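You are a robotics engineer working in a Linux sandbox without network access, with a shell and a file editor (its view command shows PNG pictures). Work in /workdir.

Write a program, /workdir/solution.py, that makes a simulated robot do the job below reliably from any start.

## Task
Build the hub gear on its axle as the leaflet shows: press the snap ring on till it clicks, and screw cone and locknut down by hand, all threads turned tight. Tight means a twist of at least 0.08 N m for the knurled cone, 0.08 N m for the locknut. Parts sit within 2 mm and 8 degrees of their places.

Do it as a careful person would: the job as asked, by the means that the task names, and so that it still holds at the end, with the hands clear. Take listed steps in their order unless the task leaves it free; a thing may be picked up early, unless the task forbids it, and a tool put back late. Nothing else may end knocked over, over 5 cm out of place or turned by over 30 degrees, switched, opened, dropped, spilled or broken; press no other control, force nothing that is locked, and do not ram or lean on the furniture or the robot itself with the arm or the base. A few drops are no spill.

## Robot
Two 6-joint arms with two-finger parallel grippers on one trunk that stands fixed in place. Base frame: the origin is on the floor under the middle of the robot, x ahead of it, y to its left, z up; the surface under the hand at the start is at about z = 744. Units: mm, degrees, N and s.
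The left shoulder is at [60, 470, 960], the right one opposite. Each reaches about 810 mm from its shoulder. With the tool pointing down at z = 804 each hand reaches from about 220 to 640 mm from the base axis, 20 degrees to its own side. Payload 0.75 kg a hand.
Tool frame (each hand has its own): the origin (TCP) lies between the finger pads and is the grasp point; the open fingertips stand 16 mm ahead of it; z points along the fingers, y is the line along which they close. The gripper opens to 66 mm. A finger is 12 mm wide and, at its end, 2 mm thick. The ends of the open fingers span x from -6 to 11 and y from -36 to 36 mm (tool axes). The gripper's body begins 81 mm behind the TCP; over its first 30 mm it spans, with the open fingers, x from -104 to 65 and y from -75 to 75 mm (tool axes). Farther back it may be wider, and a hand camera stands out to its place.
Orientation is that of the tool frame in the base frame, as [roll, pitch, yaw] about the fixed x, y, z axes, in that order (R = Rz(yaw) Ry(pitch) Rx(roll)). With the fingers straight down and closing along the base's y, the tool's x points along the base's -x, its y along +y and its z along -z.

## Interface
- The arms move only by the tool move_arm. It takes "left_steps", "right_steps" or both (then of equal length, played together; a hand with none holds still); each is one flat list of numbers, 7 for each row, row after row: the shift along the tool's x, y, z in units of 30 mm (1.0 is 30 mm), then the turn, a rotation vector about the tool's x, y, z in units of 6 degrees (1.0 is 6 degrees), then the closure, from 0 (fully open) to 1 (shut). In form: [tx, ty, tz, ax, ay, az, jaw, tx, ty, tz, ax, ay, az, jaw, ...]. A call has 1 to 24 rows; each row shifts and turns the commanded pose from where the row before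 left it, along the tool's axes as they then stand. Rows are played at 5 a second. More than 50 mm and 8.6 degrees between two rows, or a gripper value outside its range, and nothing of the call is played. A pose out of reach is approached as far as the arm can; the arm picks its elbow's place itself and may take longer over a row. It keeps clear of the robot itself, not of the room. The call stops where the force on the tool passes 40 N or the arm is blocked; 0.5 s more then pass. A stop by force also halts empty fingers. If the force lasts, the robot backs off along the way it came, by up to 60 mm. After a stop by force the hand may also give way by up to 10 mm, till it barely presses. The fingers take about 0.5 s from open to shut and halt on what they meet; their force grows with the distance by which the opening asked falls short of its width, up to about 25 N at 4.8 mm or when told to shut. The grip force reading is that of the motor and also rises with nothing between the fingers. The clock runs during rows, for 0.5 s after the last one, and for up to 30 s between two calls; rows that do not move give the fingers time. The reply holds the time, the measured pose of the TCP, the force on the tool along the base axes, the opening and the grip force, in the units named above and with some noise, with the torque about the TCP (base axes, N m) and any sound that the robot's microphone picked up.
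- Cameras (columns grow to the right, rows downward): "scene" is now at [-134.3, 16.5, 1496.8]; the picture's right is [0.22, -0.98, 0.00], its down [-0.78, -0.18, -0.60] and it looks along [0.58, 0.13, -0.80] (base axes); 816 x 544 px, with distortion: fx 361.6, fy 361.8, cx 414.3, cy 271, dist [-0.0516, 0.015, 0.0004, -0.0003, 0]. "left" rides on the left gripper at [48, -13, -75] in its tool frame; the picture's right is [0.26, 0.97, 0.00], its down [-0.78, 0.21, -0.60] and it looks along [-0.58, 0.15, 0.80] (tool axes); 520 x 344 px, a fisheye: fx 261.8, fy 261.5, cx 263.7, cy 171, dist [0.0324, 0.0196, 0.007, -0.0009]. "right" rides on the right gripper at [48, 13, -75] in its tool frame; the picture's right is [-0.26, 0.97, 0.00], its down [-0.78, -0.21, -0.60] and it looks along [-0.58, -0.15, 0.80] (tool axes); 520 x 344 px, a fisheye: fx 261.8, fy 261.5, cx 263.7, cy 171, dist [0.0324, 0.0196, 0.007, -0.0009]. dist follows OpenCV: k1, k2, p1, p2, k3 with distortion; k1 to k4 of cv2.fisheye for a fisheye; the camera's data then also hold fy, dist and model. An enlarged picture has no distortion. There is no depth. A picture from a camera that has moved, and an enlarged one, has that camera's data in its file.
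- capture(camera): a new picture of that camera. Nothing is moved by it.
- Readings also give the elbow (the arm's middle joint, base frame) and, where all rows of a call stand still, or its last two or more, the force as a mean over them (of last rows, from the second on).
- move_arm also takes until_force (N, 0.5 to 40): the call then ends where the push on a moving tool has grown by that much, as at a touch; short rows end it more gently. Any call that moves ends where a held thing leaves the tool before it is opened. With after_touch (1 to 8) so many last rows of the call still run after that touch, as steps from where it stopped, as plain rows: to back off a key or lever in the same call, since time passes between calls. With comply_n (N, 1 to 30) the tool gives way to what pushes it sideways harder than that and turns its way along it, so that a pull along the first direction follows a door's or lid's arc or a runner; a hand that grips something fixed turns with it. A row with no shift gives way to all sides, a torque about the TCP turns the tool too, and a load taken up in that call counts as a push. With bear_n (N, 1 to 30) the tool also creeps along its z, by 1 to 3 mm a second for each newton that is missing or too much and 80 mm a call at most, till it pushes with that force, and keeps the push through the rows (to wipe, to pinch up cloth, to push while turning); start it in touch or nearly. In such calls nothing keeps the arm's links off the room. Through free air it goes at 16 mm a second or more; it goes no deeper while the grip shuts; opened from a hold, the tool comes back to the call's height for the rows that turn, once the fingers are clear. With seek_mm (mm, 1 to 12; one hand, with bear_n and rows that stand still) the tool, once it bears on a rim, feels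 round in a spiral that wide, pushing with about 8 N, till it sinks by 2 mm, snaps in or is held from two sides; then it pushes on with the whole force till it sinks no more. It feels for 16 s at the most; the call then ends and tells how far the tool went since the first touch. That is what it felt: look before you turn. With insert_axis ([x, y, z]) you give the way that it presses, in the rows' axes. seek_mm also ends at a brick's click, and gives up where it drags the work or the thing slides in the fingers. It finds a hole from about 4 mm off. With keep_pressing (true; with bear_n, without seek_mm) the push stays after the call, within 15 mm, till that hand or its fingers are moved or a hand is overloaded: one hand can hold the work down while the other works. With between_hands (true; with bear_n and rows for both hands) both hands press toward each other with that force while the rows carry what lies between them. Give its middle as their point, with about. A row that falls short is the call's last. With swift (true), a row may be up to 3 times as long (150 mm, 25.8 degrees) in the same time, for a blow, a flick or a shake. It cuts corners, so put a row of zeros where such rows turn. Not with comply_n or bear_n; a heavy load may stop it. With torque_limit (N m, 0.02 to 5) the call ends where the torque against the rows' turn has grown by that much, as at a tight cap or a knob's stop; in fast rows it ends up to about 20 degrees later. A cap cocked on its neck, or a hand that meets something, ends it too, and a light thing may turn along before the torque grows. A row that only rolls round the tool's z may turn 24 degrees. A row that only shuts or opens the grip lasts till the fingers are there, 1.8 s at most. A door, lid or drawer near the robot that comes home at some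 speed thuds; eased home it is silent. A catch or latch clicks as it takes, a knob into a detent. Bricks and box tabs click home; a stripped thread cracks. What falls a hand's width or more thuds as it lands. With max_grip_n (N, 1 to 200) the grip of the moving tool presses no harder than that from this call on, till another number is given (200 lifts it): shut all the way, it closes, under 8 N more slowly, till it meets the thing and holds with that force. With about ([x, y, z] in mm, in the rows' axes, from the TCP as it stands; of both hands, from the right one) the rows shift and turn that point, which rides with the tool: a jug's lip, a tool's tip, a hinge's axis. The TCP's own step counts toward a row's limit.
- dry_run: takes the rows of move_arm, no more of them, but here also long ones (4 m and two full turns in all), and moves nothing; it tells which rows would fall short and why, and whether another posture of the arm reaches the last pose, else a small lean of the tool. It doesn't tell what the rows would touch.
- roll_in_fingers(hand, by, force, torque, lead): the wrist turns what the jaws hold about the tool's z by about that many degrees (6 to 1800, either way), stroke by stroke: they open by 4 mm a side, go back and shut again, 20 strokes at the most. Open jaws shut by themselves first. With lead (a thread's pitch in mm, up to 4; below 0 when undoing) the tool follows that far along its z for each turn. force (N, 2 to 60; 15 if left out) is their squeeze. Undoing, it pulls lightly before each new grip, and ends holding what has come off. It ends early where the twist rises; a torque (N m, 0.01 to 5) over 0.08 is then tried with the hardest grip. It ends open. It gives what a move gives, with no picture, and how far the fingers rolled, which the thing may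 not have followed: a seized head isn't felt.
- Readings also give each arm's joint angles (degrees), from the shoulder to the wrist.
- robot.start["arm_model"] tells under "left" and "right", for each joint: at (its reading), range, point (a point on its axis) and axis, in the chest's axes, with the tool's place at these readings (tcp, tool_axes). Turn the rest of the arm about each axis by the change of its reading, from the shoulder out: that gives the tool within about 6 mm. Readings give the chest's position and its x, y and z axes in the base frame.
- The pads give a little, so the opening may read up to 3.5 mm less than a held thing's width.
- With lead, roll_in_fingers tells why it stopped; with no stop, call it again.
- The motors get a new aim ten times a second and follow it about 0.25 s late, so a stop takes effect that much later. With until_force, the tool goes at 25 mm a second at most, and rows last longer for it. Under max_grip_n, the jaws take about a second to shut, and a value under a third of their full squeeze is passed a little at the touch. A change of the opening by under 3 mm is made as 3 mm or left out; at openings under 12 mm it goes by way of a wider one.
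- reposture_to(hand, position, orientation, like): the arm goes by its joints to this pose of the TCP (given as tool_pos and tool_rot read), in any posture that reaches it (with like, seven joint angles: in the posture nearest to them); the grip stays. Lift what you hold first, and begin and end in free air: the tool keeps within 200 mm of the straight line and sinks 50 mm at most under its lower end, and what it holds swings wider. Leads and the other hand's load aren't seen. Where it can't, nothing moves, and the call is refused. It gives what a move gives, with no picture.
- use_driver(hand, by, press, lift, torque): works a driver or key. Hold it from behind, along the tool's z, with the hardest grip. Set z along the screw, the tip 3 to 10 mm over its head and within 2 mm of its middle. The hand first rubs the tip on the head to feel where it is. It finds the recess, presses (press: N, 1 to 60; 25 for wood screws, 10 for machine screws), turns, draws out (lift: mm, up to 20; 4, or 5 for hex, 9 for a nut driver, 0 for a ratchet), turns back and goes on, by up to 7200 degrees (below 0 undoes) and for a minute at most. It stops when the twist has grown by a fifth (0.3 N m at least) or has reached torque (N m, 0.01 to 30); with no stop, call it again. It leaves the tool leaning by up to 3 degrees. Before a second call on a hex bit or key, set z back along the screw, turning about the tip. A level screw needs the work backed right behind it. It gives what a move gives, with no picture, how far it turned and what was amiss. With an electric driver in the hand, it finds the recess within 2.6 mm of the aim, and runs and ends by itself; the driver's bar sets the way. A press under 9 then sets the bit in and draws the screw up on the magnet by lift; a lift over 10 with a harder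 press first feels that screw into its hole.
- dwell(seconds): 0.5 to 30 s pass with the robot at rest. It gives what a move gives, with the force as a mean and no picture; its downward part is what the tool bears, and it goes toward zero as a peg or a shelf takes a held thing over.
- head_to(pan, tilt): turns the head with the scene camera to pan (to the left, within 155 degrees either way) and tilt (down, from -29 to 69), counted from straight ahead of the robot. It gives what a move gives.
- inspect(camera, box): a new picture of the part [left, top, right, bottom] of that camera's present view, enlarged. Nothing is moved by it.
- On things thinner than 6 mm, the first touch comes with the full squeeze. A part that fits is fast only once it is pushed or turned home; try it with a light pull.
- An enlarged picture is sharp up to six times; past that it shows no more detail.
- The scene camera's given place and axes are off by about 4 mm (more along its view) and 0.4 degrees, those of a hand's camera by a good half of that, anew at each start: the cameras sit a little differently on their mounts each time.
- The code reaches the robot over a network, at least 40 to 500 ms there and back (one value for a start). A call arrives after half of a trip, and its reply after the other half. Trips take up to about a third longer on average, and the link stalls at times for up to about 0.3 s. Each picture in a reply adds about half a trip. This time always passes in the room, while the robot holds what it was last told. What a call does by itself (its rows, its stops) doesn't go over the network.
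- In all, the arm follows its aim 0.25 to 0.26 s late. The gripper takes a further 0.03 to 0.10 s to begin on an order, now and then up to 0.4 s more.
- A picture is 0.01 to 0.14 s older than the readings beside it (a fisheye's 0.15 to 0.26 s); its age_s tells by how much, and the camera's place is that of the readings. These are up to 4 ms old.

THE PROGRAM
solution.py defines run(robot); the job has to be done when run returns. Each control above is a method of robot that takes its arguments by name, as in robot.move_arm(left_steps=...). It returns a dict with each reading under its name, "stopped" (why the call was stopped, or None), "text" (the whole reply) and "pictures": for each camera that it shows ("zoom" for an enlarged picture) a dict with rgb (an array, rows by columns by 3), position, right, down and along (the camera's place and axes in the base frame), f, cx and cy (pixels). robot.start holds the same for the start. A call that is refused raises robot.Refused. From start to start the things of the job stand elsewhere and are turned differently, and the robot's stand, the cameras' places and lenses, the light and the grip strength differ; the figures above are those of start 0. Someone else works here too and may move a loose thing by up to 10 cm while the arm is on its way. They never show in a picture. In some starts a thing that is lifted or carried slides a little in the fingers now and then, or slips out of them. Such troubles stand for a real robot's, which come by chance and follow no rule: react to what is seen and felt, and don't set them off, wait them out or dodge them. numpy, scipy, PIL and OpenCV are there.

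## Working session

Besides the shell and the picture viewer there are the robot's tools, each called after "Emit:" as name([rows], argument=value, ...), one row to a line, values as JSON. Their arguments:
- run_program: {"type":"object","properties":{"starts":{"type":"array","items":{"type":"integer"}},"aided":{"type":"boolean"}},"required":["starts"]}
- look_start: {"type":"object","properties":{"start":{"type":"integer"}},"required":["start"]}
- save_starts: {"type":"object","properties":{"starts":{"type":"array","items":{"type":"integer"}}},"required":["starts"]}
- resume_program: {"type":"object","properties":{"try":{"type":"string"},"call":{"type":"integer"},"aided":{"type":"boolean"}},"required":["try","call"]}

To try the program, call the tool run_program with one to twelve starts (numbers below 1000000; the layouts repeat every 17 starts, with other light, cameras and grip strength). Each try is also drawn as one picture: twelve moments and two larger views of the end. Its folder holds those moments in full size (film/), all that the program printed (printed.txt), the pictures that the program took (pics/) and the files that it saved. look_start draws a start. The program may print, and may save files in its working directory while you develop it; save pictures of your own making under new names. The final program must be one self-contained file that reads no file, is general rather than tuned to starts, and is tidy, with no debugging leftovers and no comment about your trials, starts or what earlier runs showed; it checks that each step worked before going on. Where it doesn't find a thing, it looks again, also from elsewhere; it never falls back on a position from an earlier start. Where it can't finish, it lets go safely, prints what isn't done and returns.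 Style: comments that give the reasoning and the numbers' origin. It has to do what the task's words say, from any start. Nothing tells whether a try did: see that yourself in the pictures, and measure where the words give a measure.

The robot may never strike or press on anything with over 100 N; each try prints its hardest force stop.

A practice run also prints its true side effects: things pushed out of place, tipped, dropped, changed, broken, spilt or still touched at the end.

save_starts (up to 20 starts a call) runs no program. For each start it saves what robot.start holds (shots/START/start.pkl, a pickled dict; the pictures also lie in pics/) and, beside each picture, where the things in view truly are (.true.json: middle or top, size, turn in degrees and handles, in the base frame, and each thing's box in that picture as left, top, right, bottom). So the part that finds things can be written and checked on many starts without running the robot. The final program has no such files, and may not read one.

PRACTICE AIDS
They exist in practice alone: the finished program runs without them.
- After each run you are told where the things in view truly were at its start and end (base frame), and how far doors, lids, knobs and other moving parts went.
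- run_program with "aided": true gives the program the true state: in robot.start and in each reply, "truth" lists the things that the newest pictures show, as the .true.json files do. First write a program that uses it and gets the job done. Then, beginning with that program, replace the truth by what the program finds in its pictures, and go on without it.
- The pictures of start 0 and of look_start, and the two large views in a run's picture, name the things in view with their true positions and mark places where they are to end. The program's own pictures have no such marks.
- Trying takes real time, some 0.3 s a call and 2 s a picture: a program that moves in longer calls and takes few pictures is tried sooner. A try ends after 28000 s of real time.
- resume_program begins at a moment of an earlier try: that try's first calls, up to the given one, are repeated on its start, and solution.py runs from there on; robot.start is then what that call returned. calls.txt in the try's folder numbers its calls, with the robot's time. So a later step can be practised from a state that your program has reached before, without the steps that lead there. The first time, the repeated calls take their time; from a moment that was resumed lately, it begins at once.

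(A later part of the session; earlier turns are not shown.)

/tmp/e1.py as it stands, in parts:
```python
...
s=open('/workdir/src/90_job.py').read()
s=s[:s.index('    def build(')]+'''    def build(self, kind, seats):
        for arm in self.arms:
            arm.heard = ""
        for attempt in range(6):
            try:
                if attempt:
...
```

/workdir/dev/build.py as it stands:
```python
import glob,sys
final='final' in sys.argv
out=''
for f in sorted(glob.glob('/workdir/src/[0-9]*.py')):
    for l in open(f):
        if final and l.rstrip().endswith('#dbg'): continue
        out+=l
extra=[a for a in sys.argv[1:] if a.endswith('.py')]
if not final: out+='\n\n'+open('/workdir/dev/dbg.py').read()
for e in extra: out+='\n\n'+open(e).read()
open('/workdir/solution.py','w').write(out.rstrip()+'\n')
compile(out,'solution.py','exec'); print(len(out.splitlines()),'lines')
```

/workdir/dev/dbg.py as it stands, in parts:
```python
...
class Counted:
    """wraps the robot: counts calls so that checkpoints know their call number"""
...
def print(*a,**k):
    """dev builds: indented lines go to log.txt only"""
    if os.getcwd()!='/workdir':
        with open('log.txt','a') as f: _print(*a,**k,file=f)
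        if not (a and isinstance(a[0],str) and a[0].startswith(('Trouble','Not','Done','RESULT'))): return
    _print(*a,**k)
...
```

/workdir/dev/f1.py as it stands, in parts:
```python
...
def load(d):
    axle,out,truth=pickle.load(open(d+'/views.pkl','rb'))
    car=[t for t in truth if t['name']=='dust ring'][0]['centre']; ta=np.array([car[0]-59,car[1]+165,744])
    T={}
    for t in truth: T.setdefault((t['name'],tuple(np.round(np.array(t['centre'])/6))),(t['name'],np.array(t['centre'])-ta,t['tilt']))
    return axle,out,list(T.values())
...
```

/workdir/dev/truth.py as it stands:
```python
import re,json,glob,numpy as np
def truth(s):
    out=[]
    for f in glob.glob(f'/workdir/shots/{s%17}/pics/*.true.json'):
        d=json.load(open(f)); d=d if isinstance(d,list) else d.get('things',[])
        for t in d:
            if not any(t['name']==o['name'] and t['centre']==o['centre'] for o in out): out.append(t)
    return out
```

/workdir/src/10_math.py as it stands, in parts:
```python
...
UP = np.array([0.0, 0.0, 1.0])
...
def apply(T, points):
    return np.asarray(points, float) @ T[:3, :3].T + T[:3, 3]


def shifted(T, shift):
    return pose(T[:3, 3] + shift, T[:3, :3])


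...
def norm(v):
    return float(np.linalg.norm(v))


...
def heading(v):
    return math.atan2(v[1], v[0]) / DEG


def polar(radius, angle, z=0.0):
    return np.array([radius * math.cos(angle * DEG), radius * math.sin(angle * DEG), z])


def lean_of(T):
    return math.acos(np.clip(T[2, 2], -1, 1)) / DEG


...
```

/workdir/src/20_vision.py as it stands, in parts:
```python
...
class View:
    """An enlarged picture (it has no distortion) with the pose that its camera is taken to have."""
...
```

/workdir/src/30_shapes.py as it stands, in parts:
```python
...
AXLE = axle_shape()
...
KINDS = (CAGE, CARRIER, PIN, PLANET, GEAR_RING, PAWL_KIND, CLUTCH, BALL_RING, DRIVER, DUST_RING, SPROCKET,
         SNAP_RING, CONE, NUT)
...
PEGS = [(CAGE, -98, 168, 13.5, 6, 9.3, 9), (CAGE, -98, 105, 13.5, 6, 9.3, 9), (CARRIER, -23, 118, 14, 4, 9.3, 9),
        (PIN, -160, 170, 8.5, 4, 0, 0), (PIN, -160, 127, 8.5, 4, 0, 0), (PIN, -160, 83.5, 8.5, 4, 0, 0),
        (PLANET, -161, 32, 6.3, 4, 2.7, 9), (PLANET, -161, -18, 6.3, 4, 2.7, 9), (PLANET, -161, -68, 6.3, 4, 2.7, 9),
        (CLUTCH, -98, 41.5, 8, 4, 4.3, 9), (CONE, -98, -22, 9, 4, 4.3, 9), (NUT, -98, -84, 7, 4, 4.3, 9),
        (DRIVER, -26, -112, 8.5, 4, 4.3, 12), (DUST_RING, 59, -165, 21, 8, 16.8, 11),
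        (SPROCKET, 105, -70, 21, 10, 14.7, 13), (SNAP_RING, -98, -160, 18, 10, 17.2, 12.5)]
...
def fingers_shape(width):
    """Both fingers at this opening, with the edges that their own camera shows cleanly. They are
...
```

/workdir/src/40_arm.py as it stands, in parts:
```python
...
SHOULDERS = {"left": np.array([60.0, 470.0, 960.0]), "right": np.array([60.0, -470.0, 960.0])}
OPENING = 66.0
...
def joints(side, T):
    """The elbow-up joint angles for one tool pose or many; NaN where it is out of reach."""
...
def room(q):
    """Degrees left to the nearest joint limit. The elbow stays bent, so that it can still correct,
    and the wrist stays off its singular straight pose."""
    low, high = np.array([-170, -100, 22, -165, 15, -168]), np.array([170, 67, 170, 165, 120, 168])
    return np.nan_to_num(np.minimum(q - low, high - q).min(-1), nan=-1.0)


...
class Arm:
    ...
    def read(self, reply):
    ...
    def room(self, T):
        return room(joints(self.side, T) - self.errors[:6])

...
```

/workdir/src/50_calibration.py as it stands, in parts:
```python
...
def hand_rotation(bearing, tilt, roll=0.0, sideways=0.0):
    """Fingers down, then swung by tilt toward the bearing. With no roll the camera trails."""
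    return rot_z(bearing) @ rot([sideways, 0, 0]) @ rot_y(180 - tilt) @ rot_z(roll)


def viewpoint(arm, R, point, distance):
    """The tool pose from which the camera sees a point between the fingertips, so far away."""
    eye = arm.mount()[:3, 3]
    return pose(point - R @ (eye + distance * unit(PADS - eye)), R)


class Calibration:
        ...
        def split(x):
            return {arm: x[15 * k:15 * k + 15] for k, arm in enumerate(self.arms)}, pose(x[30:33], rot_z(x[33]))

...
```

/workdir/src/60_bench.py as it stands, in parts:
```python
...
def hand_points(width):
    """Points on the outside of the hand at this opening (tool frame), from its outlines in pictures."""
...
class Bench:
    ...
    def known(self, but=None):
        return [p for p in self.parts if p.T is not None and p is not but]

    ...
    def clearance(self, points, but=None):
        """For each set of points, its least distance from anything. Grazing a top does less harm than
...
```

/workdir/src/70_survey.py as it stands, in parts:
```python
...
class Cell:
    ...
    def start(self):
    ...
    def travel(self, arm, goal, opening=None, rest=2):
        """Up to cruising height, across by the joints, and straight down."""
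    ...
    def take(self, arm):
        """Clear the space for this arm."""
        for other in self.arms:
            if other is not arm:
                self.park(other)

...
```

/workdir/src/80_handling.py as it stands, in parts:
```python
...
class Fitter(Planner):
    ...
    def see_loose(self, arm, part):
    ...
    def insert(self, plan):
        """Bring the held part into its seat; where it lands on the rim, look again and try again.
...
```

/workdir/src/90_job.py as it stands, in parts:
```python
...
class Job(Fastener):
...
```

```bash
cd /workdir; L=runs/045_start34/log.txt; n=$(grep -n "choose three-lug" $L | head -1 | cut -d: -f1); sed -n "$n,\$p" $L | cut -c1-150 | grep -v "^   found\|miss \[" | head -36;  L=runs/045_start35/log.txt; n=$(grep -n "pick bronze" $L | head -1 | cut -d: -f1); sed -n "$n,\$p" $L | cut -c1-150 | grep -v "^   found\|miss \[" | head -32; grep "built gear ring" $L | head -6; ls runs/045_start34/dbg | tail -12
```

```text
  choose three-lug sprocket direct 5.3 pick 1.9 seat 1.9
    loose three-lug sprocket score 0.93 lean 0 [ 0.94 -0.5   0.89] [488.92  -1.27 756.77]
  pick three-lug sprocket left cost 5.5 b 388 tilt 20 turn 240 lift 2.0
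    redo [-1.8 -0.2 -0.6] [-2.1 -0.1 -3. ] [-3.1  0.2 -4.4]
    redo [-0.7 -0.1 -0.9] [0.1 0.6 1.1] [ 0.3 -1.3  0.9]
    approach [-0.2 -0.1 -0. ] [0.8 0.5 1.1] [-0.2  0.3  0.4] [-0.   0.2  0.3] elbow 50 [0.11 0.14 1.  ]
    shut: width 55.4 of 57.4
    held three-lug sprocket score 0.90 w 55.4 [-0.22 -0.03  0.31  0.28  0.05 -0.09]
    held three-lug sprocket score 0.87 w 55.4 [ 0.01  0.    0.02 -0.01  0.01 -0.02]
    built sprocket driver score 0.65 [ -0.49  -0.09   0.07  -0.1   -0.09 120.66]
    approach [ 0.1  0.8 -1.4] [-1.1  0.5 -0. ] [-0.   0.2 -0.1] [1.2 0.  1.2] elbow 94 [0.08 0.14 1.  ]
    sink 3:0.0 -1:4.2 [ 1.24 -1.32]
    attempt 0: above 4.9 lift 2.0 mouth 7
    held three-lug sprocket score 0.88 w 55.4 [ 0.11 -0.01 -0.12  0.06  4.59 -0.27]
    built sprocket driver score 0.63 [ -0.07  -0.25   0.06  -0.29  -0.14 120.84]
    approach [ 0.4  0.2 -2.6] [ 0.4  0.1 -0.4] [-0.5 -0.8  0. ] [ 1.1 -0.1  1.4] elbow 98 [0.11 0.14 1.  ]
    sink 3:0.0 -1:3.4 [ 1.19 -1.69]
    attempt 1: above 4.3 lift 2.0 mouth 7
    held three-lug sprocket score 0.85 w 55.4 [ 0.12 -0.01 -0.12  0.09  5.69 -0.29]
    built sprocket driver score 0.64 [ -0.45   0.25   0.11   0.19  -0.27 120.64]
    approach [-0.9 -0.3 -0.7] [-0.2  0.4  0.1] [-0.2 -0.1  0.3] [1.1 0.4 1.5] elbow 103 [0.15 0.14 1.  ]
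    sink 3:0.0 -1:4.5 [ 2.92 -1.8 ]
    attempt 2: above 5.4 lift 2.0 mouth 7
    held three-lug sprocket score 0.84 w 55.4 [ 0.   -0.   -0.01  0.04  0.88 -0.06]
    built sprocket driver score 0.64 [ -0.19  -0.     0.27   0.15  -0.18 120.8 ]
    approach [ 0.  -1.3 -1.1] [-0.1 -0.5 -0.7] [-0.6  0.4  1. ] [1.2 1.4 1.3] elbow 104 [0.15 0.14 1.  ]
    sink 3:0.0 -1:3.9 [ 1.23 -1.13]
    attempt 3: above 4.8 lift 2.0 mouth 7
    held three-lug sprocket score 0.83 w 55.4 [ 0.02 -0.   -0.06  0.02  1.2  -0.08]
    built sprocket driver score 0.65 [ -0.68   0.18   0.19   0.13  -0.2  121.67]
    approach [-0.7 -0.7 -0.5] [ 0.7  0.2 -0.2] [-0.1  0.9 -0.7] [0.1 0.2 1.2] elbow 105 [0.16 0.14 1.  ]
    sink 3:0.0 -1:4.1 [ 1.65 -2.03]
    attempt 4: above 4.8 lift 2.0 mouth 7
    held three-lug sprocket score 0.82 w 55.4 [ 0.06 -0.01 -0.06  0.06  2.98 -0.16]
Trouble: the three-lug sprocket has tipped in the fingers. Looking at the bench again.
Not done: crash
  pick bronze clutch right cost 3.7 b 282 tilt 14 turn 180 lift 2.0
    approach [-1.2  1.4 -0. ] [-0.7  0.8  1. ] [-0.   0.4 -0.2] [ 0.9 -0.5  0.7] elbow 60 [ 0.14 -0.14  1.  ]
    shut: width 20.7 of 22
    held bronze clutch score 0.72 w 20.7 [-0.29  0.    0.09 -0.53 -0.18 -0.71]
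    held bronze clutch score 0.70 w 20.7 [-0.02 -0.01  0.04 -0.01  0.   -0.06]
    stand share 0.88 n 122 [0.03 0.37 0.66 0.11 0.02 0.01]
    approach [-0.6  0.2  0.4] [-1.4  0.6 -0.9] [-0.6  0.6 -1.3] [1.7 0.8 3.7] elbow 59 [-0.07  0.14  1.  ]
    sink 53:0.0 48:1.9 46:4.1 [2.22 3.12]
    attempt 0: above 51.7 lift 2.0 mouth 54
    held bronze clutch score 0.73 w 20.7 [ 0.35 -0.09 -0.27  0.49  2.45 -0.68]
    stand share 0.89 n 125 [-0.09  0.57  0.54  0.13  0.01 -0.01]
    approach [-0.3 -0.  -0.5] [ 0.6 -0.4  1.9] [-0.5  0.8 -0.2] [0.4 1.  0.6] elbow 64 [-0.06  0.14  1.  ]
    sink 50:0.0 45:3.4 44:4.2 [0.66 0.52]
    attempt 1: above 50.2 lift 2.0 mouth 54
    held bronze clutch score 0.75 w 20.7 [ 0.37 -0.03 -0.23 -0.02  2.42 -0.85]
    stand share 0.88 n 124 [-0.22  0.23  0.29  0.09 -0.   -0.01]
    approach [0.5 0.  0.9] [-0.4  0.8  0.4] [-0.1 -0.4  0.7] [-0.6  0.3  0.2] elbow 67 [-0.05  0.14  1.  ]
    sink 49:0.0 45:0.3 41:0.1 36:-0.5 32:0.2 27:0.8 24:0.3 19:0.7 16:0.7 12:0.4 8:0.1 3:-0.4 -1:1.7 [ 0.7  -0.29]
    attempt 2: above 2.5 lift 2.0 mouth 54
    held bronze clutch score 0.74 w 20.7 [ 0.03  0.02 -0.08 -0.07  0.03 -0.1 ]
    stand share 0.89 n 127 [-0.02  0.48  0.65  0.16  0.01 -0.01]
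    approach [-0.4  1.4  1.3] [0.2 0.3 0.4] [0.3 0.1 0.9] [0.4 0.1 0.6] elbow 67 [-0.05  0.14  1.  ]
    sink 50:0.0 45:3.3 44:-0.0 39:0.2 35:-0.4 31:-1.0 26:-1.2 22:-0.5 17:-0.5 13:-0.7 8:-0.3 4:-1.2 -1:1.1 -2:2.1 [ 0.8  -0.45]
    attempt 3: above 2.1 lift 2.0 mouth 54
    held bronze clutch score 0.71 w 20.7 [ 0.09  0.01 -0.12 -0.05  0.51 -0.15]
    check bronze clutch score 0.70 [ 0.58 -0.35  6.17 -1.68 -1.15  0.04]
NOT SEATED bronze clutch
== checkpoint 12 call 677
  choose ball ring direct 4.2 pick 2.0 seat 1.5
    loose ball ring score 0.72 lean 0 [ 0.98 -0.15 -0.03] [524.74  12.73 744.84]
  pick ball ring left cost 4.2 b 312 tilt 26 turn 270 lift 0.0
    redo [-1.6 -3.1 -0.3] [-1.6 -3.2 -2.1] [ 0.1 -3.4  4. ]
    built gear ring score 0.74 [ -0.98   0.5   -0.31   0.1   -0.3  179.89]
    built gear ring score 0.75 [ -0.61   0.68  -0.43   0.12  -0.34 179.73]
    built gear ring score 0.75 [ -1.33   1.15  -0.42  -0.81   0.19 178.88]
    built gear ring score 0.71 [  0.06   1.2   -0.4    0.04   0.18 179.84]
    built gear ring score 0.73 [ -0.44   1.19  -0.54   0.25   0.28 179.7 ]
    built gear ring score 0.74 [  -0.33    1.31   -0.71   -0.28    0.45 -179.55]
129_held-three-lug-sprocket.jpg
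130_held-three-lug-sprocket.jpg
131_built-sprocket-driver.jpg
132_held-three-lug-sprocket.jpg
133_built-sprocket-driver.jpg
134_held-three-lug-sprocket.jpg
135_built-sprocket-driver.jpg
136_held-three-lug-sprocket.jpg
137_built-sprocket-driver.jpg
138_held-three-lug-sprocket.jpg
139_built-sprocket-driver.jpg
140_held-three-lug-sprocket.jpg
```

```bash
cd /workdir; cat dev/core.py; cat dev/off.py | head -30; cat > dev/fits.py <<'E'
"""loads the fit dumps of runs; each record gets view, kind, hiders and the true z where it is known"""
import glob,pickle,sys
exec(open('/workdir/dev/core.py').read())
KN={k.name:k for k in KINDS}
STACK={'planet carrier':[35],'planet pin':[38],'planet gear':[45],'gear ring':[45],'pawl':[62],'bronze clutch':[62],'ball ring':[62],'ball cage':[29,78],'sprocket driver':[76],'dust ring':[88],'three-lug sprocket':[91],'snap ring':[95.7],'knurled cone':[],'locknut':[]}
def records(pat):
    for d in sorted(glob.glob(f'/workdir/runs/{pat}')):
        try: f=open(d+'/fits.pkl','rb')
        except: continue
        rest=None; first=False; mat=744.0; n=0
        while True:
            try: r=pickle.load(f)
            except EOFError: break
            r['run']=d.split('/')[-1]; k=r['K']=KN[r['kind']]; r['z']=None; r['n']=n; n+=1
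            if r['tag']=='loose':
                mat=r['truez']; opts=[0]+[p[4] for p in PEGS if p[0] is k][:1]
                z=min(opts,key=lambda o:abs(mat+o-r['T'][2,3]))
                rest=None
                if lean_of(r['T'])<2.5 and abs(mat+z-r['T'][2,3])<3.5: r['z']=mat+z; rest=r['z']-r['T'][2,3]
                first=True
            elif r['tag']=='held':
                if first and rest is not None: r['z']=r['truez']+rest
                first=False
            elif STACK[k.name]:
                z=min(STACK[k.name],key=lambda o:abs(mat+o-r['T'][2,3]))
                if abs(mat+z-r['T'][2,3])<2.5: r['z']=mat+z
            yield r
def view_of(r):
    return View(dict(rgb=cv2.imdecode(r['png'],1),f=r['f'],cx=r['centre'][0],cy=r['centre'][1]),r['camera'])
def hiders_of(r):
    return [(AXLE if s=='axle' else fingers_shape(s[1]) if isinstance(s,tuple) else KN[s].shape,P,g) for s,P,g in r['hiders']]
E
cat > /tmp/b2.py <<'E'
exec(open('/workdir/dev/fits.py').read())
import collections
S=collections.defaultdict(list)
for r in records('045_*'):
    if r['z'] is None: continue
    dz=r['T'][2,3]-r['z']; h=r['camera'][2,3]-r['z']
    S[r['kind'],r['tag']].append((r['run'][-2:],dz,100*dz/h))
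for k in KINDS:
    o=''
    for tag in ('loose','held','built','check'):
        v=S.get((k.name,tag))
        if v:
            runs=sorted(set(x[0] for x in v)); m=np.array([np.mean([x[1:] for x in v if x[0]==q],0) for q in runs])
            o+=f' | {tag} {len(v):2d} dz {m[:,0].mean():+.2f}±{m[:,0].std():.2f} %{m[:,1].mean():+.2f}±{m[:,1].std():.2f}'
    print(f'{k.name:19s}',o)
E
python3 /tmp/b2.py
```

```text
import glob,os
for _f in sorted(glob.glob('/workdir/src/[0-9]*.py'))+['/workdir/dev/dbg.py']:
    exec(compile(open(_f).read(),_f,'exec'))
exec(open('/workdir/dev/core.py').read())
class _R: start={}; Refused=Exception
def load_ck(p): return restore(Counted(_R()),p)
ball cage            | loose 36 dz -1.31±0.80 %-1.24±0.76 | held 12 dz -0.91±0.69 %-1.15±0.84 | check 12 dz -0.49±0.30 %-0.44±0.28
planet carrier       | loose  8 dz -0.60±1.08 %-0.56±1.02 | held  8 dz -0.17±1.17 %-0.18±1.48 | built 87 dz -0.81±0.10 %-0.65±0.09 | check  8 dz -0.78±0.22 %-0.71±0.20
planet pin           | loose 24 dz -0.31±0.22 %-0.27±0.19 | held 24 dz -0.19±0.32 %-0.21±0.35 | check 24 dz +0.32±0.16 %+0.27±0.14
planet gear          | loose 22 dz +0.02±0.22 %+0.03±0.20 | held 22 dz -0.11±0.33 %-0.10±0.36 | check 24 dz +0.41±0.14 %+0.34±0.11
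gear ring            | loose 10 dz -0.86±0.88 %-0.76±0.77 | held 10 dz -0.54±0.91 %-0.65±1.17 | built 53 dz -0.61±0.12 %-0.43±0.08 | check  8 dz -0.53±0.18 %-0.49±0.19
pawl                 | loose 18 dz -0.57±0.62 %-0.49±0.53 | held 18 dz -1.27±0.65 %-1.43±0.77 | check 15 dz +0.22±0.46 %+0.17±0.36
bronze clutch        | loose  6 dz -0.53±0.22 %-0.47±0.19 | held  6 dz -0.18±0.27 %-0.21±0.31 | check  6 dz -0.10±0.18 %-0.08±0.15
ball ring            | loose 14 dz -0.34±0.29 %-0.30±0.25 | held  8 dz +0.06±0.36 %+0.04±0.44 | built 33 dz -0.39±0.55 %-0.28±0.42 | check  6 dz +0.02±1.13 %+0.07±0.97
sprocket driver      | loose  5 dz -0.41±0.39 %-0.37±0.35 | held  4 dz -0.35±0.37 %-0.40±0.40 | built 13 dz +0.11±0.15 %+0.09±0.12 | check  4 dz -0.22±0.29 %-0.17±0.23
dust ring            | loose  4 dz -1.57±0.32 %-1.59±0.39 | held  4 dz -1.25±0.31 %-1.76±0.48 | check  3 dz -0.79±0.08 %-0.82±0.10
three-lug sprocket   | loose  3 dz +1.23±0.35 %+1.27±0.43 | held  3 dz +1.43±0.27 %+2.06±0.53 | check  2 dz +0.83±0.03 %+0.82±0.01
snap ring            | loose  7 dz +0.32±0.59 %+0.38±0.63 | held  2 dz +0.65±1.02 %+1.01±1.47 | check  2 dz +0.84±0.00 %+0.78±0.00
knurled cone         | loose  2 dz -0.66±0.00 %-0.61±0.00 | held  1 dz -0.40±0.00 %-0.52±0.00
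locknut              | loose  1 dz -0.61±0.00 %-0.57±0.00 | held  1 dz -0.52±0.00 %-0.66±0.00
```

```bash
cd /workdir; cat > /tmp/b3.py <<'E'
exec(open('/workdir/dev/fits.py').read())
last=None
for r in records('045_*'):
    if r['z'] is None or r['tag']!='loose': continue
    if r['kind'] not in ('ball cage','planet carrier','gear ring','pawl'): continue
    dz=r['T'][2,3]-r['z']; q=joints(r['side'],r['tool'])
    key=(r['run'],r['kind'],r['side'],tuple((r['T'][:2,3]/10).round()))
    if key==last: continue
    last=key
    print(r['run'][-2:],r['kind'][:12].ljust(12),r['side'][0],r['T'][:2,3].round(),f"z {r['z']-r['truez']:.0f} dz {dz:+.2f}",q.round(), round(r['truez'],2))
E
python3 /tmp/b3.py; grep -h "^left\|^right" runs/045_start3[0-7]/log.txt | cut -c1-170
```

```text
30 ball cage    r [282.  74.] z 6 dz -1.05 [68. 54. 54. -2. 65. 15.] 745.84
30 planet carri l [357.  87.] z 4 dz -1.86 [ -57.   42.   78.   13.   66. -123.] 745.84
30 gear ring    l [454.  96.] z 0 dz -1.41 [-43.  40.  81.  -2.  45.   6.] 745.84
30 pawl         r [249. -41.] z 0 dz -0.30 [65. 38. 85.  3. 60. 42.] 745.84
30 pawl         r [ 293. -100.] z 0 dz -0.29 [59. 31. 98. -3. 50. 87.] 745.84
30 ball cage    l [281. 137.] z 6 dz -1.21 [ -63.   27.  108.   18.   48. -106.] 745.84
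31 ball cage    l [335. 176.] z 6 dz -1.71 [-47.  27. 107.   2.  47. -85.] 744.88
31 ball cage    l [335. 175.] z 6 dz -1.88 [-46.  26. 109.  -2.  44.  34.] 744.88
31 planet carri l [410. 189.] z 4 dz -1.85 [ -42.   34.   93.    9.   55. -107.] 744.88
31 gear ring    l [506. 215.] z 0 dz -1.21 [-31.  39.  83.   3.  51. -22.] 744.88
31 pawl         l [452. 130.] z 0 dz -0.25 [-36.  47.  68. -13.  69. 114.] 744.88
31 pawl         r [465. -48.] z 0 dz -0.84 [ 43.  50.  62.  10.  57. -44.] 744.88
31 pawl         l [269. -46.] z 0 dz +1.12 [-69.  49.  63.   3.  64. 140.] 744.88
31 ball cage    l [335. 239.] z 6 dz -2.34 [-41.  21. 117.   2.  42. -90.] 744.88
32 planet carri l [408.  85.] z 4 dz -0.91 [-46.  34.  95. -10.  32.  22.] 745.67
32 gear ring    l [533. 114.] z 0 dz -0.20 [-33.  47.  68. -15.  49.  42.] 745.67
32 pawl         r [280.  -6.] z 0 dz -0.79 [  62.   44.   73.    9.   64. -106.] 745.67
32 pawl         r [ 383. -212.] z 0 dz -0.92 [ 45.  27. 107. -15.  45. -88.] 745.67
32 ball cage    l [333. 137.] z 6 dz -1.03 [ -59.   33.   97.   22.   57. -120.] 745.67
33 ball cage    r [338.  72.] z 6 dz -0.12 [64. 54. 54. -4. 59. 18.] 744.99
33 planet carri l [413.  82.] z 0 dz +1.57 [-46.  35.  93.  -7.  32.  15.] 744.99
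33 gear ring    l [518. 133.] z 0 dz -2.74 [-32.  43.  76. -16.  45.  44.] 744.99
33 pawl         r [ 326. -109.] z 0 dz -1.11 [ 61.  32.  99. -21.  48. -86.] 744.99
33 pawl         r [ 293. -149.] z 0 dz -1.03 [52. 31. 99.  5. 59. 19.] 744.99
33 pawl         l [472.  30.] z 0 dz -1.42 [-47.  53.  57.  -2.  56.  12.] 744.99
33 ball cage    l [338. 136.] z 6 dz -2.27 [ -57.   38.   87.   16.   67. -136.] 744.99
33 ball cage    l [338. 134.] z 6 dz -2.57 [-46.  24. 115. -24.  25.  48.] 744.99
33 ball cage    l [387. 131.] z 0 dz -2.80 [-38.  37.  92. -26.  52.  99.] 744.99
34 ball cage    l [255. 238.] z 0 dz -1.14 [-51.  14. 131.   3.  34. -88.] 745.64
34 planet carri l [362. 188.] z 4 dz -0.67 [ -44.   28.  104.    2.   48. -111.] 745.64
34 gear ring    l [454. 229.] z 0 dz -0.01 [-32.  33.  93.   0.  52. -18.] 745.64
34 pawl         l [329.  35.] z 0 dz +0.21 [ -61.   45.   71.    8.   67. -117.] 745.64
34 pawl         r [330. -79.] z 0 dz -1.08 [  55.   37.   86.    2.   58. -143.] 745.64
34 pawl         l [247. -25.] z 0 dz +0.17 [-69.  46.  69.  -2.  66. 111.] 745.64
34 ball cage    l [239. 178.] z 0 dz -1.39 [-58.  19. 122.  -3.  39.  38.] 745.64
35 ball cage    r [334.  74.] z 6 dz -1.32 [64. 54. 54. -2. 59. 12.] 745.05
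35 planet carri l [410.  86.] z 4 dz -1.16 [-45.  35.  94. -11.  32.  23.] 745.05
35 gear ring    l [533.  92.] z 0 dz -0.91 [-35.  47.  72. -17.  39.  36.] 745.05
35 pawl         r [ 283. -169.] z 0 dz -0.82 [  48.   27.  108.   15.   54. -132.] 745.05
35 pawl         r [ 427. -209.] z 0 dz +0.33 [  40.   30.  102.  -13.   43. -120.] 745.05
35 ball cage    l [335. 138.] z 6 dz -1.60 [ -57.   38.   87.   15.   68. -138.] 745.05
35 ball cage    l [335. 137.] z 6 dz -1.80 [-41.  30. 104. -28.  48. 103.] 745.05
35 ball cage    l [335. 138.] z 6 dz -1.51 [ -57.   38.   88.   16.   68. -139.] 745.05
35 ball cage    l [334. 137.] z 6 dz -1.58 [-41.  31. 102. -26.  50. 107.] 745.05
35 ball cage    l [385. 136.] z 0 dz -1.40 [-54.  34.  98.  27.  46. -91.] 745.05
36 planet carri r [458.  40.] z 4 dz -0.27 [52. 59. 46.  1. 55. -3.] 745.11
36 gear ring    l [558. 107.] z 0 dz -0.80 [-37.  51.  62.   4.  48. -11.] 745.11
36 gear ring    r [435.  -7.] z 0 dz -0.27 [ 48.  53.  56.  11.  61. -46.] 745.11
36 pawl         r [ 514. -180.] z 0 dz +0.19 [ 29.  42.  77.  14.  52. -61.] 745.11
36 pawl         r [ 446. -155.] z 0 dz -0.04 [33. 45. 72. 14. 69. 58.] 745.11
37 ball cage    r [439. -27.] z 6 dz +0.26 [51. 49. 65. -5. 54. 24.] 744.44
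37 planet carri r [515. -14.] z 4 dz +0.37 [46. 58. 48. -1. 54.  4.] 744.44
37 gear ring    l [622.  26.] z 0 dz -1.32 [-37.  61.  51. -12.  26.  17.] 744.44
37 gear ring    r [576.  12.] z 0 dz +1.52 [43. 61. 48. -2. 34.  2.] 744.44
37 pawl         r [ 385. -284.] z 0 dz -1.82 [ 38.  22. 117. -22.  42. 100.] 744.44
left [ 1.   -0.37  0.44 -1.89  0.93  2.45  0.07 -0.02 -0.11 -0.64 -0.01  2.64  0.03  0.21  0.14] [381.42 -30.04 745.52] 3.1734605845090034
right [ 0.71  0.29 -0.14 -2.39  1.61 -1.01 -0.15 -0.2  -0.1   1.74 -2.76 -2.09  0.2   0.02  0.08] [378.92 -31.84 745.84] 2.921436397976036
left_tool_pos: [303.4, 436.1, 1012.5]
left_tool_rot: [178.3, 1.5, -178.5]
left_ft_force: [0.4, 0.5, 0.6]
left_torque: [0.0, -0.01, -0.04]
left_gripper_width: 36.4
left_finger_force: 0.0
left_joint angles: [9.6, -21.4, 0.0, 120.8, -2.0, 79.6, 11.4]
left_elbow: [7.0, 478.9, 1261.1]
right
left [-0.98  0.    0.46  1.72 -0.54  0.16 -0.16 -0.16  0.01 -1.48  0.69 -0.54  0.25  0.15  0.06] [429.73  68.32 744.6 ] 3.213439889843663
right [ 0.91  0.08  0.51 -2.66 -0.58  1.63 -0.23 -0.19 -0.01  0.73  3.43  4.58  0.02 -0.11 -0.07] [432.4   69.76 744.88] 2.6498293442167107
left_tool_pos: [407.3, 98.7, 904.7]
left_tool_rot: [-178.1, 1.7, 126.5]
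left_ft_force: [-0.8, 0.3, -0.7]
left_torque: [-0.03, -0.03, -0.03]
left_gripper_width: 0.0
left_finger_force: 19.0
left_joint angles: [46.1, 32.9, 0.0, 71.6, 2.2, 74.1, -8.0]
left_elbow: [208.1, 317.1, 1180.0]
left_tool_pos: [336.1, -87.1, 876.9]
left_tool_rot: [-177.9, 24.2, 116.1]
left_ft_force: [0.2, 0.7, -2.4]
left_torque: [-0.02, -0.08, -0.04]
left_gripper_width: 0.0
left_finger_force: 25.9
left_joint angles: [62.8, 43.7, 0.0, 61.2, 3.3, 51.1, -3.1]
left_elbow: [173.8, 246.9, 1136.2]
left [ 0.66 -0.28  0.31 -0.69 -0.2   6.04 -0.07  0.06 -0.01  0.12 -0.21  2.95  0.37 -0.01 -0.03] [436.   -27.82 744.79] 2.4347546978035552
right [-0.13  0.31 -0.33 -0.66  2.76 -1.66 -0.18 -0.23 -0.13 -5.12 -0.4   4.04  0.02 -0.04 -0.02] [428.84 -32.45 745.67] 3.520759051956281
left [-0.86  0.01  0.65  2.12 -2.93  0.84 -0.06 -0.11 -0.11 -1.59  1.65  2.49  0.14  0.16  0.05] [437.9  -31.65 744.77] 3.0307850520668267
right [-0.24  0.4   0.14 -1.78  1.61 -0.41 -0.24 -0.45 -0.03  0.14 -3.73  3.14  0.22  0.1   0.08] [433.97 -35.36 744.99] 3.363734436255915
left [-0.08 -0.43  0.06 -0.77 -0.75 -2.53  0.06  0.17  0.12 -0.18  0.13  1.65 -0.07 -0.14 -0.23] [382.63  68.01 744.97] 2.712226541123414
right [-0.07 -0.05  0.1  -0.58  0.36  0.4  -0.08  0.09 -0.11  1.18 -1.67  0.84 -0.06 -0.25 -0.26] [383.21  68.92 745.64] 3.154926364710917
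left [-1.09  0.01  0.21  3.65 -1.21  3.41 -0.05 -0.01 -0.03 -0.35 -0.56  1.25 -0.07  0.33  0.18] [435.88 -27.72 745.13] 2.682749796824565
right [ 0.2  -0.01  0.07 -1.34  1.3  -0.15 -0.24 -0.06 -0.04  2.51  0.94  1.12  0.14  0.04  0.02] [430.44 -32.03 745.05] 2.573183224019578
left [-0.41  0.49  0.13  1.55  1.14 -1.66 -0.48 -0.14 -0.07  1.72  1.21 -3.37  0.36 -0.04 -0.01] [479.06 -79.75 744.52] 2.564066035233278
right [ 0.44 -0.12  0.28 -0.78  0.41  1.94 -0.15 -0.09 -0.05  2.57 -0.93  1.35  0.09 -0.17 -0.07] [479.64 -79.26 745.11] 2.749201131775875
left [-0.81  1.34 -1.46  3.48 -0.78  1.65 -0.22  0.02 -0.11 -0.55  1.18  3.57  0.18  0.05  0.09] [ 542.62 -127.49  744.35] 2.399381182355178
right [ 0.13 -0.04  1.03 -1.86 -0.88  5.39 -0.26 -0.43 -0.08 -1.8  -2.01 -1.18  0.34 -0.31 -0.17] [ 535.37 -134.09  744.44] 3.382803766212078
```

```bash
cd /workdir; cat > dev/x46.py <<'E'
def run(robot):
    robot = Counted(robot)
    job = Job(robot)
    try:
        job.start()
        for kind in KINDS:
            part=[p for p in job.bench.known() if p.kind is kind]
            if not part: continue
            part=min(part,key=lambda p:lean_of(p.T))
            arm=min(job.arms,key=lambda a:norm(part.T[:3,3]-SHOULDERS[a.side]))
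            job.take(arm)
            mid=apply(part.T,[0,0,kind.height/2])
            b=heading(mid-SHOULDERS[arm.side])
            best=None
            for tilt in (8,14,20,26):
                R=hand_rotation(b,tilt)
                T=viewpoint(arm,R,mid,135)
                Ts=[T]+[shifted(T,polar(32,b+a)) for a in (90,-90,180)]+[shifted(T,polar(20,b)),shifted(T,60*UP)]
                if min(arm.room(t) for t in Ts)>1: best=Ts; break
            if not best: continue
            first=True
            for T in best:
                if job.bench.clearance(apply(T,hand_points(66))[None])[0]<8: continue
                try:
                    job.travel(arm,T,OPENING,rest=3)
                    print('MV',kind.name)
                    job.see_loose(arm,part)
                except Trouble as t: print('   ',t)
        print('Done')
    except Exception:
        import traceback; print('Not done'); print(traceback.format_exc())
E
python3 dev/build.py dev/x46.py; python3 - <<'E'
import sys; sys.path.insert(0,'dev')
from truth import truth
for t in truth(0): print(t if not isinstance(t,dict) else {k:v for k,v in t.items()})
E
```

```text
2121 lines
{'name': 'ball cage', 'centre': [253.0, 239.0, 747.0], 'size': [31.0, 31.0, 6.0], 'yaw': -91.0, 'tilt': 0, 'foot_top_z': [744.0, 750.0], 'box': [353, 308, 366, 320]}
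{'name': 'ball cage', 'centre': [238.0, 179.0, 747.0], 'size': [31.0, 31.0, 6.0], 'yaw': -112.0, 'tilt': 0, 'foot_top_z': [744.0, 750.0], 'box': [375, 318, 389, 331]}
{'name': 'planet carrier', 'centre': [360.0, 188.0, 753.0], 'size': [58.0, 58.0, 10.0], 'yaw': -90.0, 'tilt': 0, 'foot_top_z': [748.0, 758.0], 'box': [380, 270, 403, 291]}
{'name': 'planet pin', 'centre': [277.0, -48.0, 754.0], 'size': [6.0, 6.0, 20.0], 'yaw': -105.0, 'tilt': 0, 'foot_top_z': [744.0, 764.0]}
{'name': 'planet gear', 'centre': [222.0, 102.0, 753.0], 'size': [16.0, 16.0, 10.0], 'yaw': -90.0, 'tilt': 0, 'foot_top_z': [748.0, 758.0], 'box': [409, 332, 417, 340]}
{'name': 'planet pin', 'centre': [360.0, -78.0, 754.0], 'size': [6.0, 6.0, 20.0], 'yaw': -37.0, 'tilt': 0, 'foot_top_z': [744.0, 764.0]}
{'name': 'planet gear', 'centre': [238.0, 68.0, 749.0], 'size': [16.0, 16.0, 10.0], 'yaw': -84.0, 'tilt': 0, 'foot_top_z': [744.0, 754.0], 'box': [425, 329, 434, 338]}
{'name': 'planet pin', 'centre': [361.0, 133.0, 754.0], 'size': [6.0, 6.0, 20.0], 'yaw': 157.0, 'tilt': 0, 'foot_top_z': [744.0, 764.0]}
{'name': 'planet gear', 'centre': [236.0, -52.0, 749.0], 'size': [16.0, 16.0, 10.0], 'yaw': -104.0, 'tilt': 0, 'foot_top_z': [744.0, 754.0], 'box': [477, 341, 486, 350]}
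{'name': 'gear ring', 'centre': [452.0, 230.0, 755.0], 'size': [57.0, 58.0, 22.0], 'yaw': -98.0, 'tilt': 0, 'foot_top_z': [744.0, 766.0], 'box': [375, 240, 397, 261]}
{'name': 'pawl', 'centre': [327.0, 36.0, 750.0], 'size': [15.0, 7.0, 13.0], 'yaw': 143.0, 'tilt': 0, 'foot_top_z': [744.0, 757.0], 'box': [446, 300, 453, 306]}
{'name': 'pawl', 'centre': [331.0, -78.0, 750.0], 'size': [15.0, 7.0, 13.0], 'yaw': -73.0, 'tilt': 0, 'foot_top_z': [744.0, 757.0], 'box': [494, 308, 501, 313]}
{'name': 'bronze clutch', 'centre': [286.0, 95.0, 752.0], 'size': [22.0, 22.0, 12.0], 'yaw': -105.0, 'tilt': 12, 'foot_top_z': [743.0, 761.0], 'box': [417, 308, 427, 318]}
{'name': 'ball ring', 'centre': [477.0, 79.0, 753.0], 'size': [58.0, 58.0, 18.0], 'yaw': -89.0, 'tilt': 0, 'foot_top_z': [744.0, 762.0], 'box': [432, 242, 454, 263]}
{'name': 'sprocket driver', 'centre': [369.0, -22.0, 755.0], 'size': [41.0, 42.0, 22.0], 'yaw': -86.0, 'tilt': 0, 'foot_top_z': [744.0, 766.0], 'box': [468, 284, 484, 301]}
{'name': 'dust ring', 'centre': [442.0, -95.0, 753.0], 'size': [54.0, 54.0, 3.0], 'yaw': -90.0, 'tilt': 0, 'foot_top_z': [752.0, 755.0], 'box': [497, 266, 519, 284]}
```

Emit:
run_program(starts=[30,31,32,34,35])

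```text
start 30: the program ran to its end; ended at 504 s after 264 calls; force stops 0; side effects: none; picture: runs/046_start30/film.png
truly, at the start (base frame, mm): ball cage middle [285.0, 138.0, 753.0], turned -90.0 degrees; ball cage middle [285.0, 75.0, 753.0], turned -90.0 degrees; planet carrier middle [360.0, 88.0, 753.0], turned -90.0 degrees; planet pin middle [446.0, 41.0, 754.0], turned -82.0 degrees; planet gear middle [246.0, 21.0, 749.0], turned -88.0 degrees; planet gear middle [328.0, -126.0, 749.0], turned -77.0 degrees; planet pin middle [417.0, -129.0, 754.0], turned -25.0 degrees; planet gear middle [249.0, -83.0, 749.0], turned -75.0 degrees; gear ring middle [457.0, 98.0, 755.0], turned 108.0 degrees; pawl middle [252.0, -39.0, 750.0], turned 111.0 degrees; pawl middle [296.0, -97.0, 750.0], turned 63.0 degrees; bronze clutch middle [290.0, 33.0, 750.0], turned -96.0 degrees; ball ring middle [485.0, -15.0, 753.0], turned -164.0 degrees; sprocket driver middle [373.0, -180.0, 755.0], turned -90.0 degrees; dust ring middle [442.0, -195.0, 753.0], turned -90.0 degrees; three-lug sprocket middle [488.0, -100.0, 755.0], turned -90.0 degrees
truly, at the end (base frame, mm): ball cage middle [285.0, 138.0, 753.0], turned -90.0 degrees; ball cage middle [285.0, 75.0, 753.0], turned -90.0 degrees; planet carrier middle [360.0, 88.0, 753.0], turned -90.0 degrees; planet pin middle [446.0, 41.0, 754.0], turned -82.0 degrees; planet gear middle [246.0, 21.0, 749.0], turned -88.0 degrees; planet pin middle [517.0, 64.0, 754.0], turned 29.0 degrees; planet gear middle [328.0, -126.0, 749.0], turned -77.0 degrees; planet pin middle [417.0, -129.0, 754.0], turned -25.0 degrees; planet gear middle [249.0, -83.0, 749.0], turned -75.0 degrees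; gear ring middle [457.0, 98.0, 755.0], turned 108.0 degrees; pawl middle [252.0, -39.0, 750.0], turned 111.0 degrees; pawl middle [296.0, -97.0, 750.0], turned 63.0 degrees; bronze clutch middle [290.0, 33.0, 750.0], turned -96.0 degrees; ball ring middle [485.0, -15.0, 753.0], turned -164.0 degrees; sprocket driver middle [373.0, -180.0, 755.0], turned -90.0 degrees; dust ring middle [442.0, -195.0, 753.0], turned -90.0 degrees
Done

start 31: the program ran to its end; ended at 578 s after 307 calls; force stops 0; side effects: none; picture: runs/046_start31/film.png
truly, at the start (base frame, mm): ball cage middle [335.0, 238.0, 753.0], turned -90.0 degrees; ball cage middle [335.0, 175.0, 753.0], turned -90.0 degrees; planet carrier middle [410.0, 188.0, 753.0], turned -90.0 degrees; planet pin middle [335.0, 207.0, 754.0], turned 7.0 degrees; planet gear middle [288.0, 105.0, 749.0], turned -102.0 degrees; planet pin middle [281.0, 165.0, 754.0], turned 8.0 degrees; planet gear middle [301.0, 38.0, 749.0], turned -88.0 degrees; planet pin middle [426.0, 132.0, 754.0], turned 100.0 degrees; planet gear middle [288.0, -5.0, 749.0], turned -104.0 degrees; gear ring middle [506.0, 215.0, 755.0], turned -100.0 degrees; pawl middle [453.0, 130.0, 750.0], turned -54.0 degrees; pawl middle [465.0, -48.0, 750.0], turned 172.0 degrees; bronze clutch middle [344.0, 130.0, 750.0], turned -86.0 degrees; ball ring middle [524.0, 110.0, 753.0], turned -30.0 degrees; sprocket driver middle [429.0, 2.0, 755.0], turned -91.0 degrees; dust ring middle [492.0, -95.0, 753.0], turned -90.0 degrees
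truly, at the end (base frame, mm): ball cage middle [335.0, 238.0, 753.0], turned -90.0 degrees; ball cage middle [335.0, 175.0, 753.0], turned -90.0 degrees; planet carrier middle [410.0, 188.0, 753.0], turned -90.0 degrees; planet gear middle [288.0, 105.0, 749.0], turned -102.0 degrees; planet pin middle [281.0, 165.0, 754.0], turned 8.0 degrees; planet gear middle [301.0, 38.0, 749.0], turned -88.0 degrees; planet pin middle [426.0, 132.0, 754.0], turned 100.0 degrees; planet gear middle [288.0, -5.0, 749.0], turned -104.0 degrees; gear ring middle [506.0, 215.0, 755.0], turned -100.0 degrees; pawl middle [453.0, 130.0, 750.0], turned -54.0 degrees; pawl middle [465.0, -48.0, 750.0], turned 172.0 degrees; bronze clutch middle [344.0, 130.0, 750.0], turned -86.0 degrees; ball ring middle [524.0, 110.0, 753.0], turned -30.0 degrees; sprocket driver middle [429.0, 2.0, 755.0], turned -91.0 degrees; dust ring middle [492.0, -95.0, 753.0], turned -90.0 degrees; three-lug sprocket middle [538.0, 0.0, 755.0], turned -90.0 degrees
Done

start 32: the program ran to its end; ended at 613 s after 304 calls; force stops 0; side effects: none; picture: runs/046_start32/film.png
truly, at the start (base frame, mm): ball cage middle [335.0, 138.0, 753.0], turned -90.0 degrees; ball cage middle [286.0, 95.0, 751.0], turned -91.0 degrees; planet carrier middle [410.0, 88.0, 753.0], turned -90.0 degrees; planet pin middle [474.0, -138.0, 754.0], turned -177.0 degrees; planet gear middle [294.0, 31.0, 749.0], turned -96.0 degrees; planet pin middle [277.0, -56.0, 754.0], turned -159.0 degrees; planet gear middle [283.0, -169.0, 749.0], turned -103.0 degrees; planet pin middle [484.0, 57.0, 754.0], turned -117.0 degrees; planet gear middle [272.0, -98.0, 753.0], turned -90.0 degrees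; gear ring middle [535.0, 118.0, 755.0], turned -97.0 degrees; pawl middle [284.0, -4.0, 750.0], turned -107.0 degrees; pawl middle [388.0, -209.0, 750.0], turned -127.0 degrees; bronze clutch middle [375.0, 30.0, 750.0], turned -90.0 degrees; ball ring middle [521.0, -14.0, 753.0], turned 102.0 degrees; sprocket driver middle [421.0, -117.0, 755.0], turned -66.0 degrees; dust ring middle [492.0, -195.0, 753.0], turned -96.0 degrees
truly, at the end (base frame, mm): ball cage middle [335.0, 138.0, 753.0], turned -90.0 degrees; ball cage middle [286.0, 95.0, 751.0], turned -91.0 degrees; planet carrier middle [410.0, 88.0, 753.0], turned -90.0 degrees; planet gear middle [294.0, 31.0, 749.0], turned -96.0 degrees; planet pin middle [277.0, -56.0, 754.0], turned -159.0 degrees; planet gear middle [283.0, -169.0, 749.0], turned -103.0 degrees; planet pin middle [484.0, 57.0, 754.0], turned -117.0 degrees; planet gear middle [272.0, -98.0, 753.0], turned -90.0 degrees; gear ring middle [535.0, 118.0, 755.0], turned -97.0 degrees; pawl middle [284.0, -4.0, 750.0], turned -107.0 degrees; pawl middle [388.0, -209.0, 750.0], turned -127.0 degrees; bronze clutch middle [375.0, 30.0, 750.0], turned -90.0 degrees; ball ring middle [521.0, -14.0, 753.0], turned 102.0 degrees; sprocket driver middle [421.0, -117.0, 755.0], turned -66.0 degrees; dust ring middle [492.0, -195.0, 753.0], turned -96.0 degrees; three-lug sprocket middle [538.0, -100.0, 755.0], turned -90.0 degrees
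Done

start 34: the program ran to its end; ended at 491 s after 257 calls; force stops 0; side effects: none; picture: runs/046_start34/film.png
truly, at the start (base frame, mm): ball cage middle [253.0, 239.0, 747.0], turned -91.0 degrees; ball cage middle [238.0, 179.0, 747.0], turned -112.0 degrees; planet carrier middle [360.0, 188.0, 753.0], turned -90.0 degrees; planet pin middle [277.0, -48.0, 754.0], turned -105.0 degrees; planet gear middle [222.0, 102.0, 753.0], turned -90.0 degrees; planet pin middle [360.0, -78.0, 754.0], turned -37.0 degrees; planet gear middle [238.0, 68.0, 749.0], turned -84.0 degrees; planet pin middle [361.0, 133.0, 754.0], turned 157.0 degrees; planet gear middle [236.0, -52.0, 749.0], turned -104.0 degrees; gear ring middle [452.0, 230.0, 755.0], turned -98.0 degrees; pawl middle [327.0, 36.0, 750.0], turned 143.0 degrees; pawl middle [331.0, -77.0, 750.0], turned -73.0 degrees; bronze clutch middle [286.0, 95.0, 752.0], turned -105.0 degrees; ball ring middle [477.0, 80.0, 753.0], turned -89.0 degrees; sprocket driver middle [369.0, -22.0, 755.0], turned -86.0 degrees; dust ring middle [442.0, -95.0, 753.0], turned -90.0 degrees
truly, at the end (base frame, mm): ball cage middle [253.0, 239.0, 747.0], turned -91.0 degrees; ball cage middle [238.0, 179.0, 747.0], turned -112.0 degrees; planet carrier middle [360.0, 188.0, 753.0], turned -90.0 degrees; planet pin middle [277.0, -48.0, 754.0], turned -105.0 degrees; planet gear middle [222.0, 102.0, 753.0], turned -90.0 degrees; planet pin middle [360.0, -78.0, 754.0], turned -37.0 degrees; planet gear middle [238.0, 68.0, 749.0], turned -84.0 degrees; planet pin middle [361.0, 133.0, 754.0], turned 157.0 degrees; planet gear middle [236.0, -52.0, 749.0], turned -104.0 degrees; gear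 ring middle [452.0, 230.0, 755.0], turned -98.0 degrees; pawl middle [327.0, 36.0, 750.0], turned 143.0 degrees; pawl middle [331.0, -77.0, 750.0], turned -73.0 degrees; bronze clutch middle [286.0, 95.0, 752.0], turned -105.0 degrees; ball ring middle [477.0, 80.0, 753.0], turned -89.0 degrees; sprocket driver middle [369.0, -22.0, 755.0], turned -86.0 degrees; dust ring middle [442.0, -95.0, 753.0], turned -90.0 degrees
Done

start 35: the program ran to its end; ended at 692 s after 315 calls; force stops 0; side effects: none; picture: runs/046_start35/film.png
truly, at the start (base frame, mm): ball cage middle [335.0, 138.0, 753.0], turned -87.0 degrees; ball cage middle [335.0, 75.0, 753.0], turned -90.0 degrees; planet carrier middle [410.0, 88.0, 753.0], turned -90.0 degrees; planet gear middle [304.0, 32.0, 749.0], turned -57.0 degrees; planet pin middle [309.0, -132.0, 754.0], turned -1.0 degrees; planet gear middle [322.0, -64.0, 749.0], turned -83.0 degrees; planet pin middle [359.0, -75.0, 754.0], turned 149.0 degrees; planet gear middle [286.0, -57.0, 749.0], turned -100.0 degrees; gear ring middle [533.0, 96.0, 755.0], turned -89.0 degrees; pawl middle [286.0, -166.0, 750.0], turned -98.0 degrees; pawl middle [430.0, -207.0, 750.0], turned -100.0 degrees; bronze clutch middle [374.0, 15.0, 750.0], turned -105.0 degrees; ball ring middle [526.0, 16.0, 753.0], turned 100.0 degrees; sprocket driver middle [426.0, -158.0, 755.0], turned -89.0 degrees; dust ring middle [492.0, -195.0, 753.0], turned -90.0 degrees; three-lug sprocket middle [538.0, -100.0, 755.0], turned -90.0 degrees
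truly, at the end (base frame, mm): ball cage middle [335.0, 138.0, 753.0], turned -87.0 degrees; ball cage middle [335.0, 75.0, 753.0], turned -90.0 degrees; planet carrier middle [410.0, 88.0, 753.0], turned -90.0 degrees; planet pin middle [479.0, 157.0, 754.0], turned 43.0 degrees; planet gear middle [304.0, 32.0, 749.0], turned -57.0 degrees; planet pin middle [309.0, -132.0, 754.0], turned -1.0 degrees; planet gear middle [322.0, -64.0, 749.0], turned -83.0 degrees; planet pin middle [359.0, -75.0, 754.0], turned 149.0 degrees; planet gear middle [286.0, -57.0, 749.0], turned -100.0 degrees; gear ring middle [533.0, 96.0, 755.0], turned -89.0 degrees; pawl middle [286.0, -166.0, 750.0], turned -98.0 degrees; pawl middle [430.0, -207.0, 750.0], turned -100.0 degrees; bronze clutch middle [374.0, 15.0, 750.0], turned -105.0 degrees; ball ring middle [526.0, 16.0, 753.0], turned 100.0 degrees; sprocket driver middle [426.0, -158.0, 755.0], turned -89.0 degrees; dust ring middle [492.0, -195.0, 753.0], turned -90.0 degrees
Done
```

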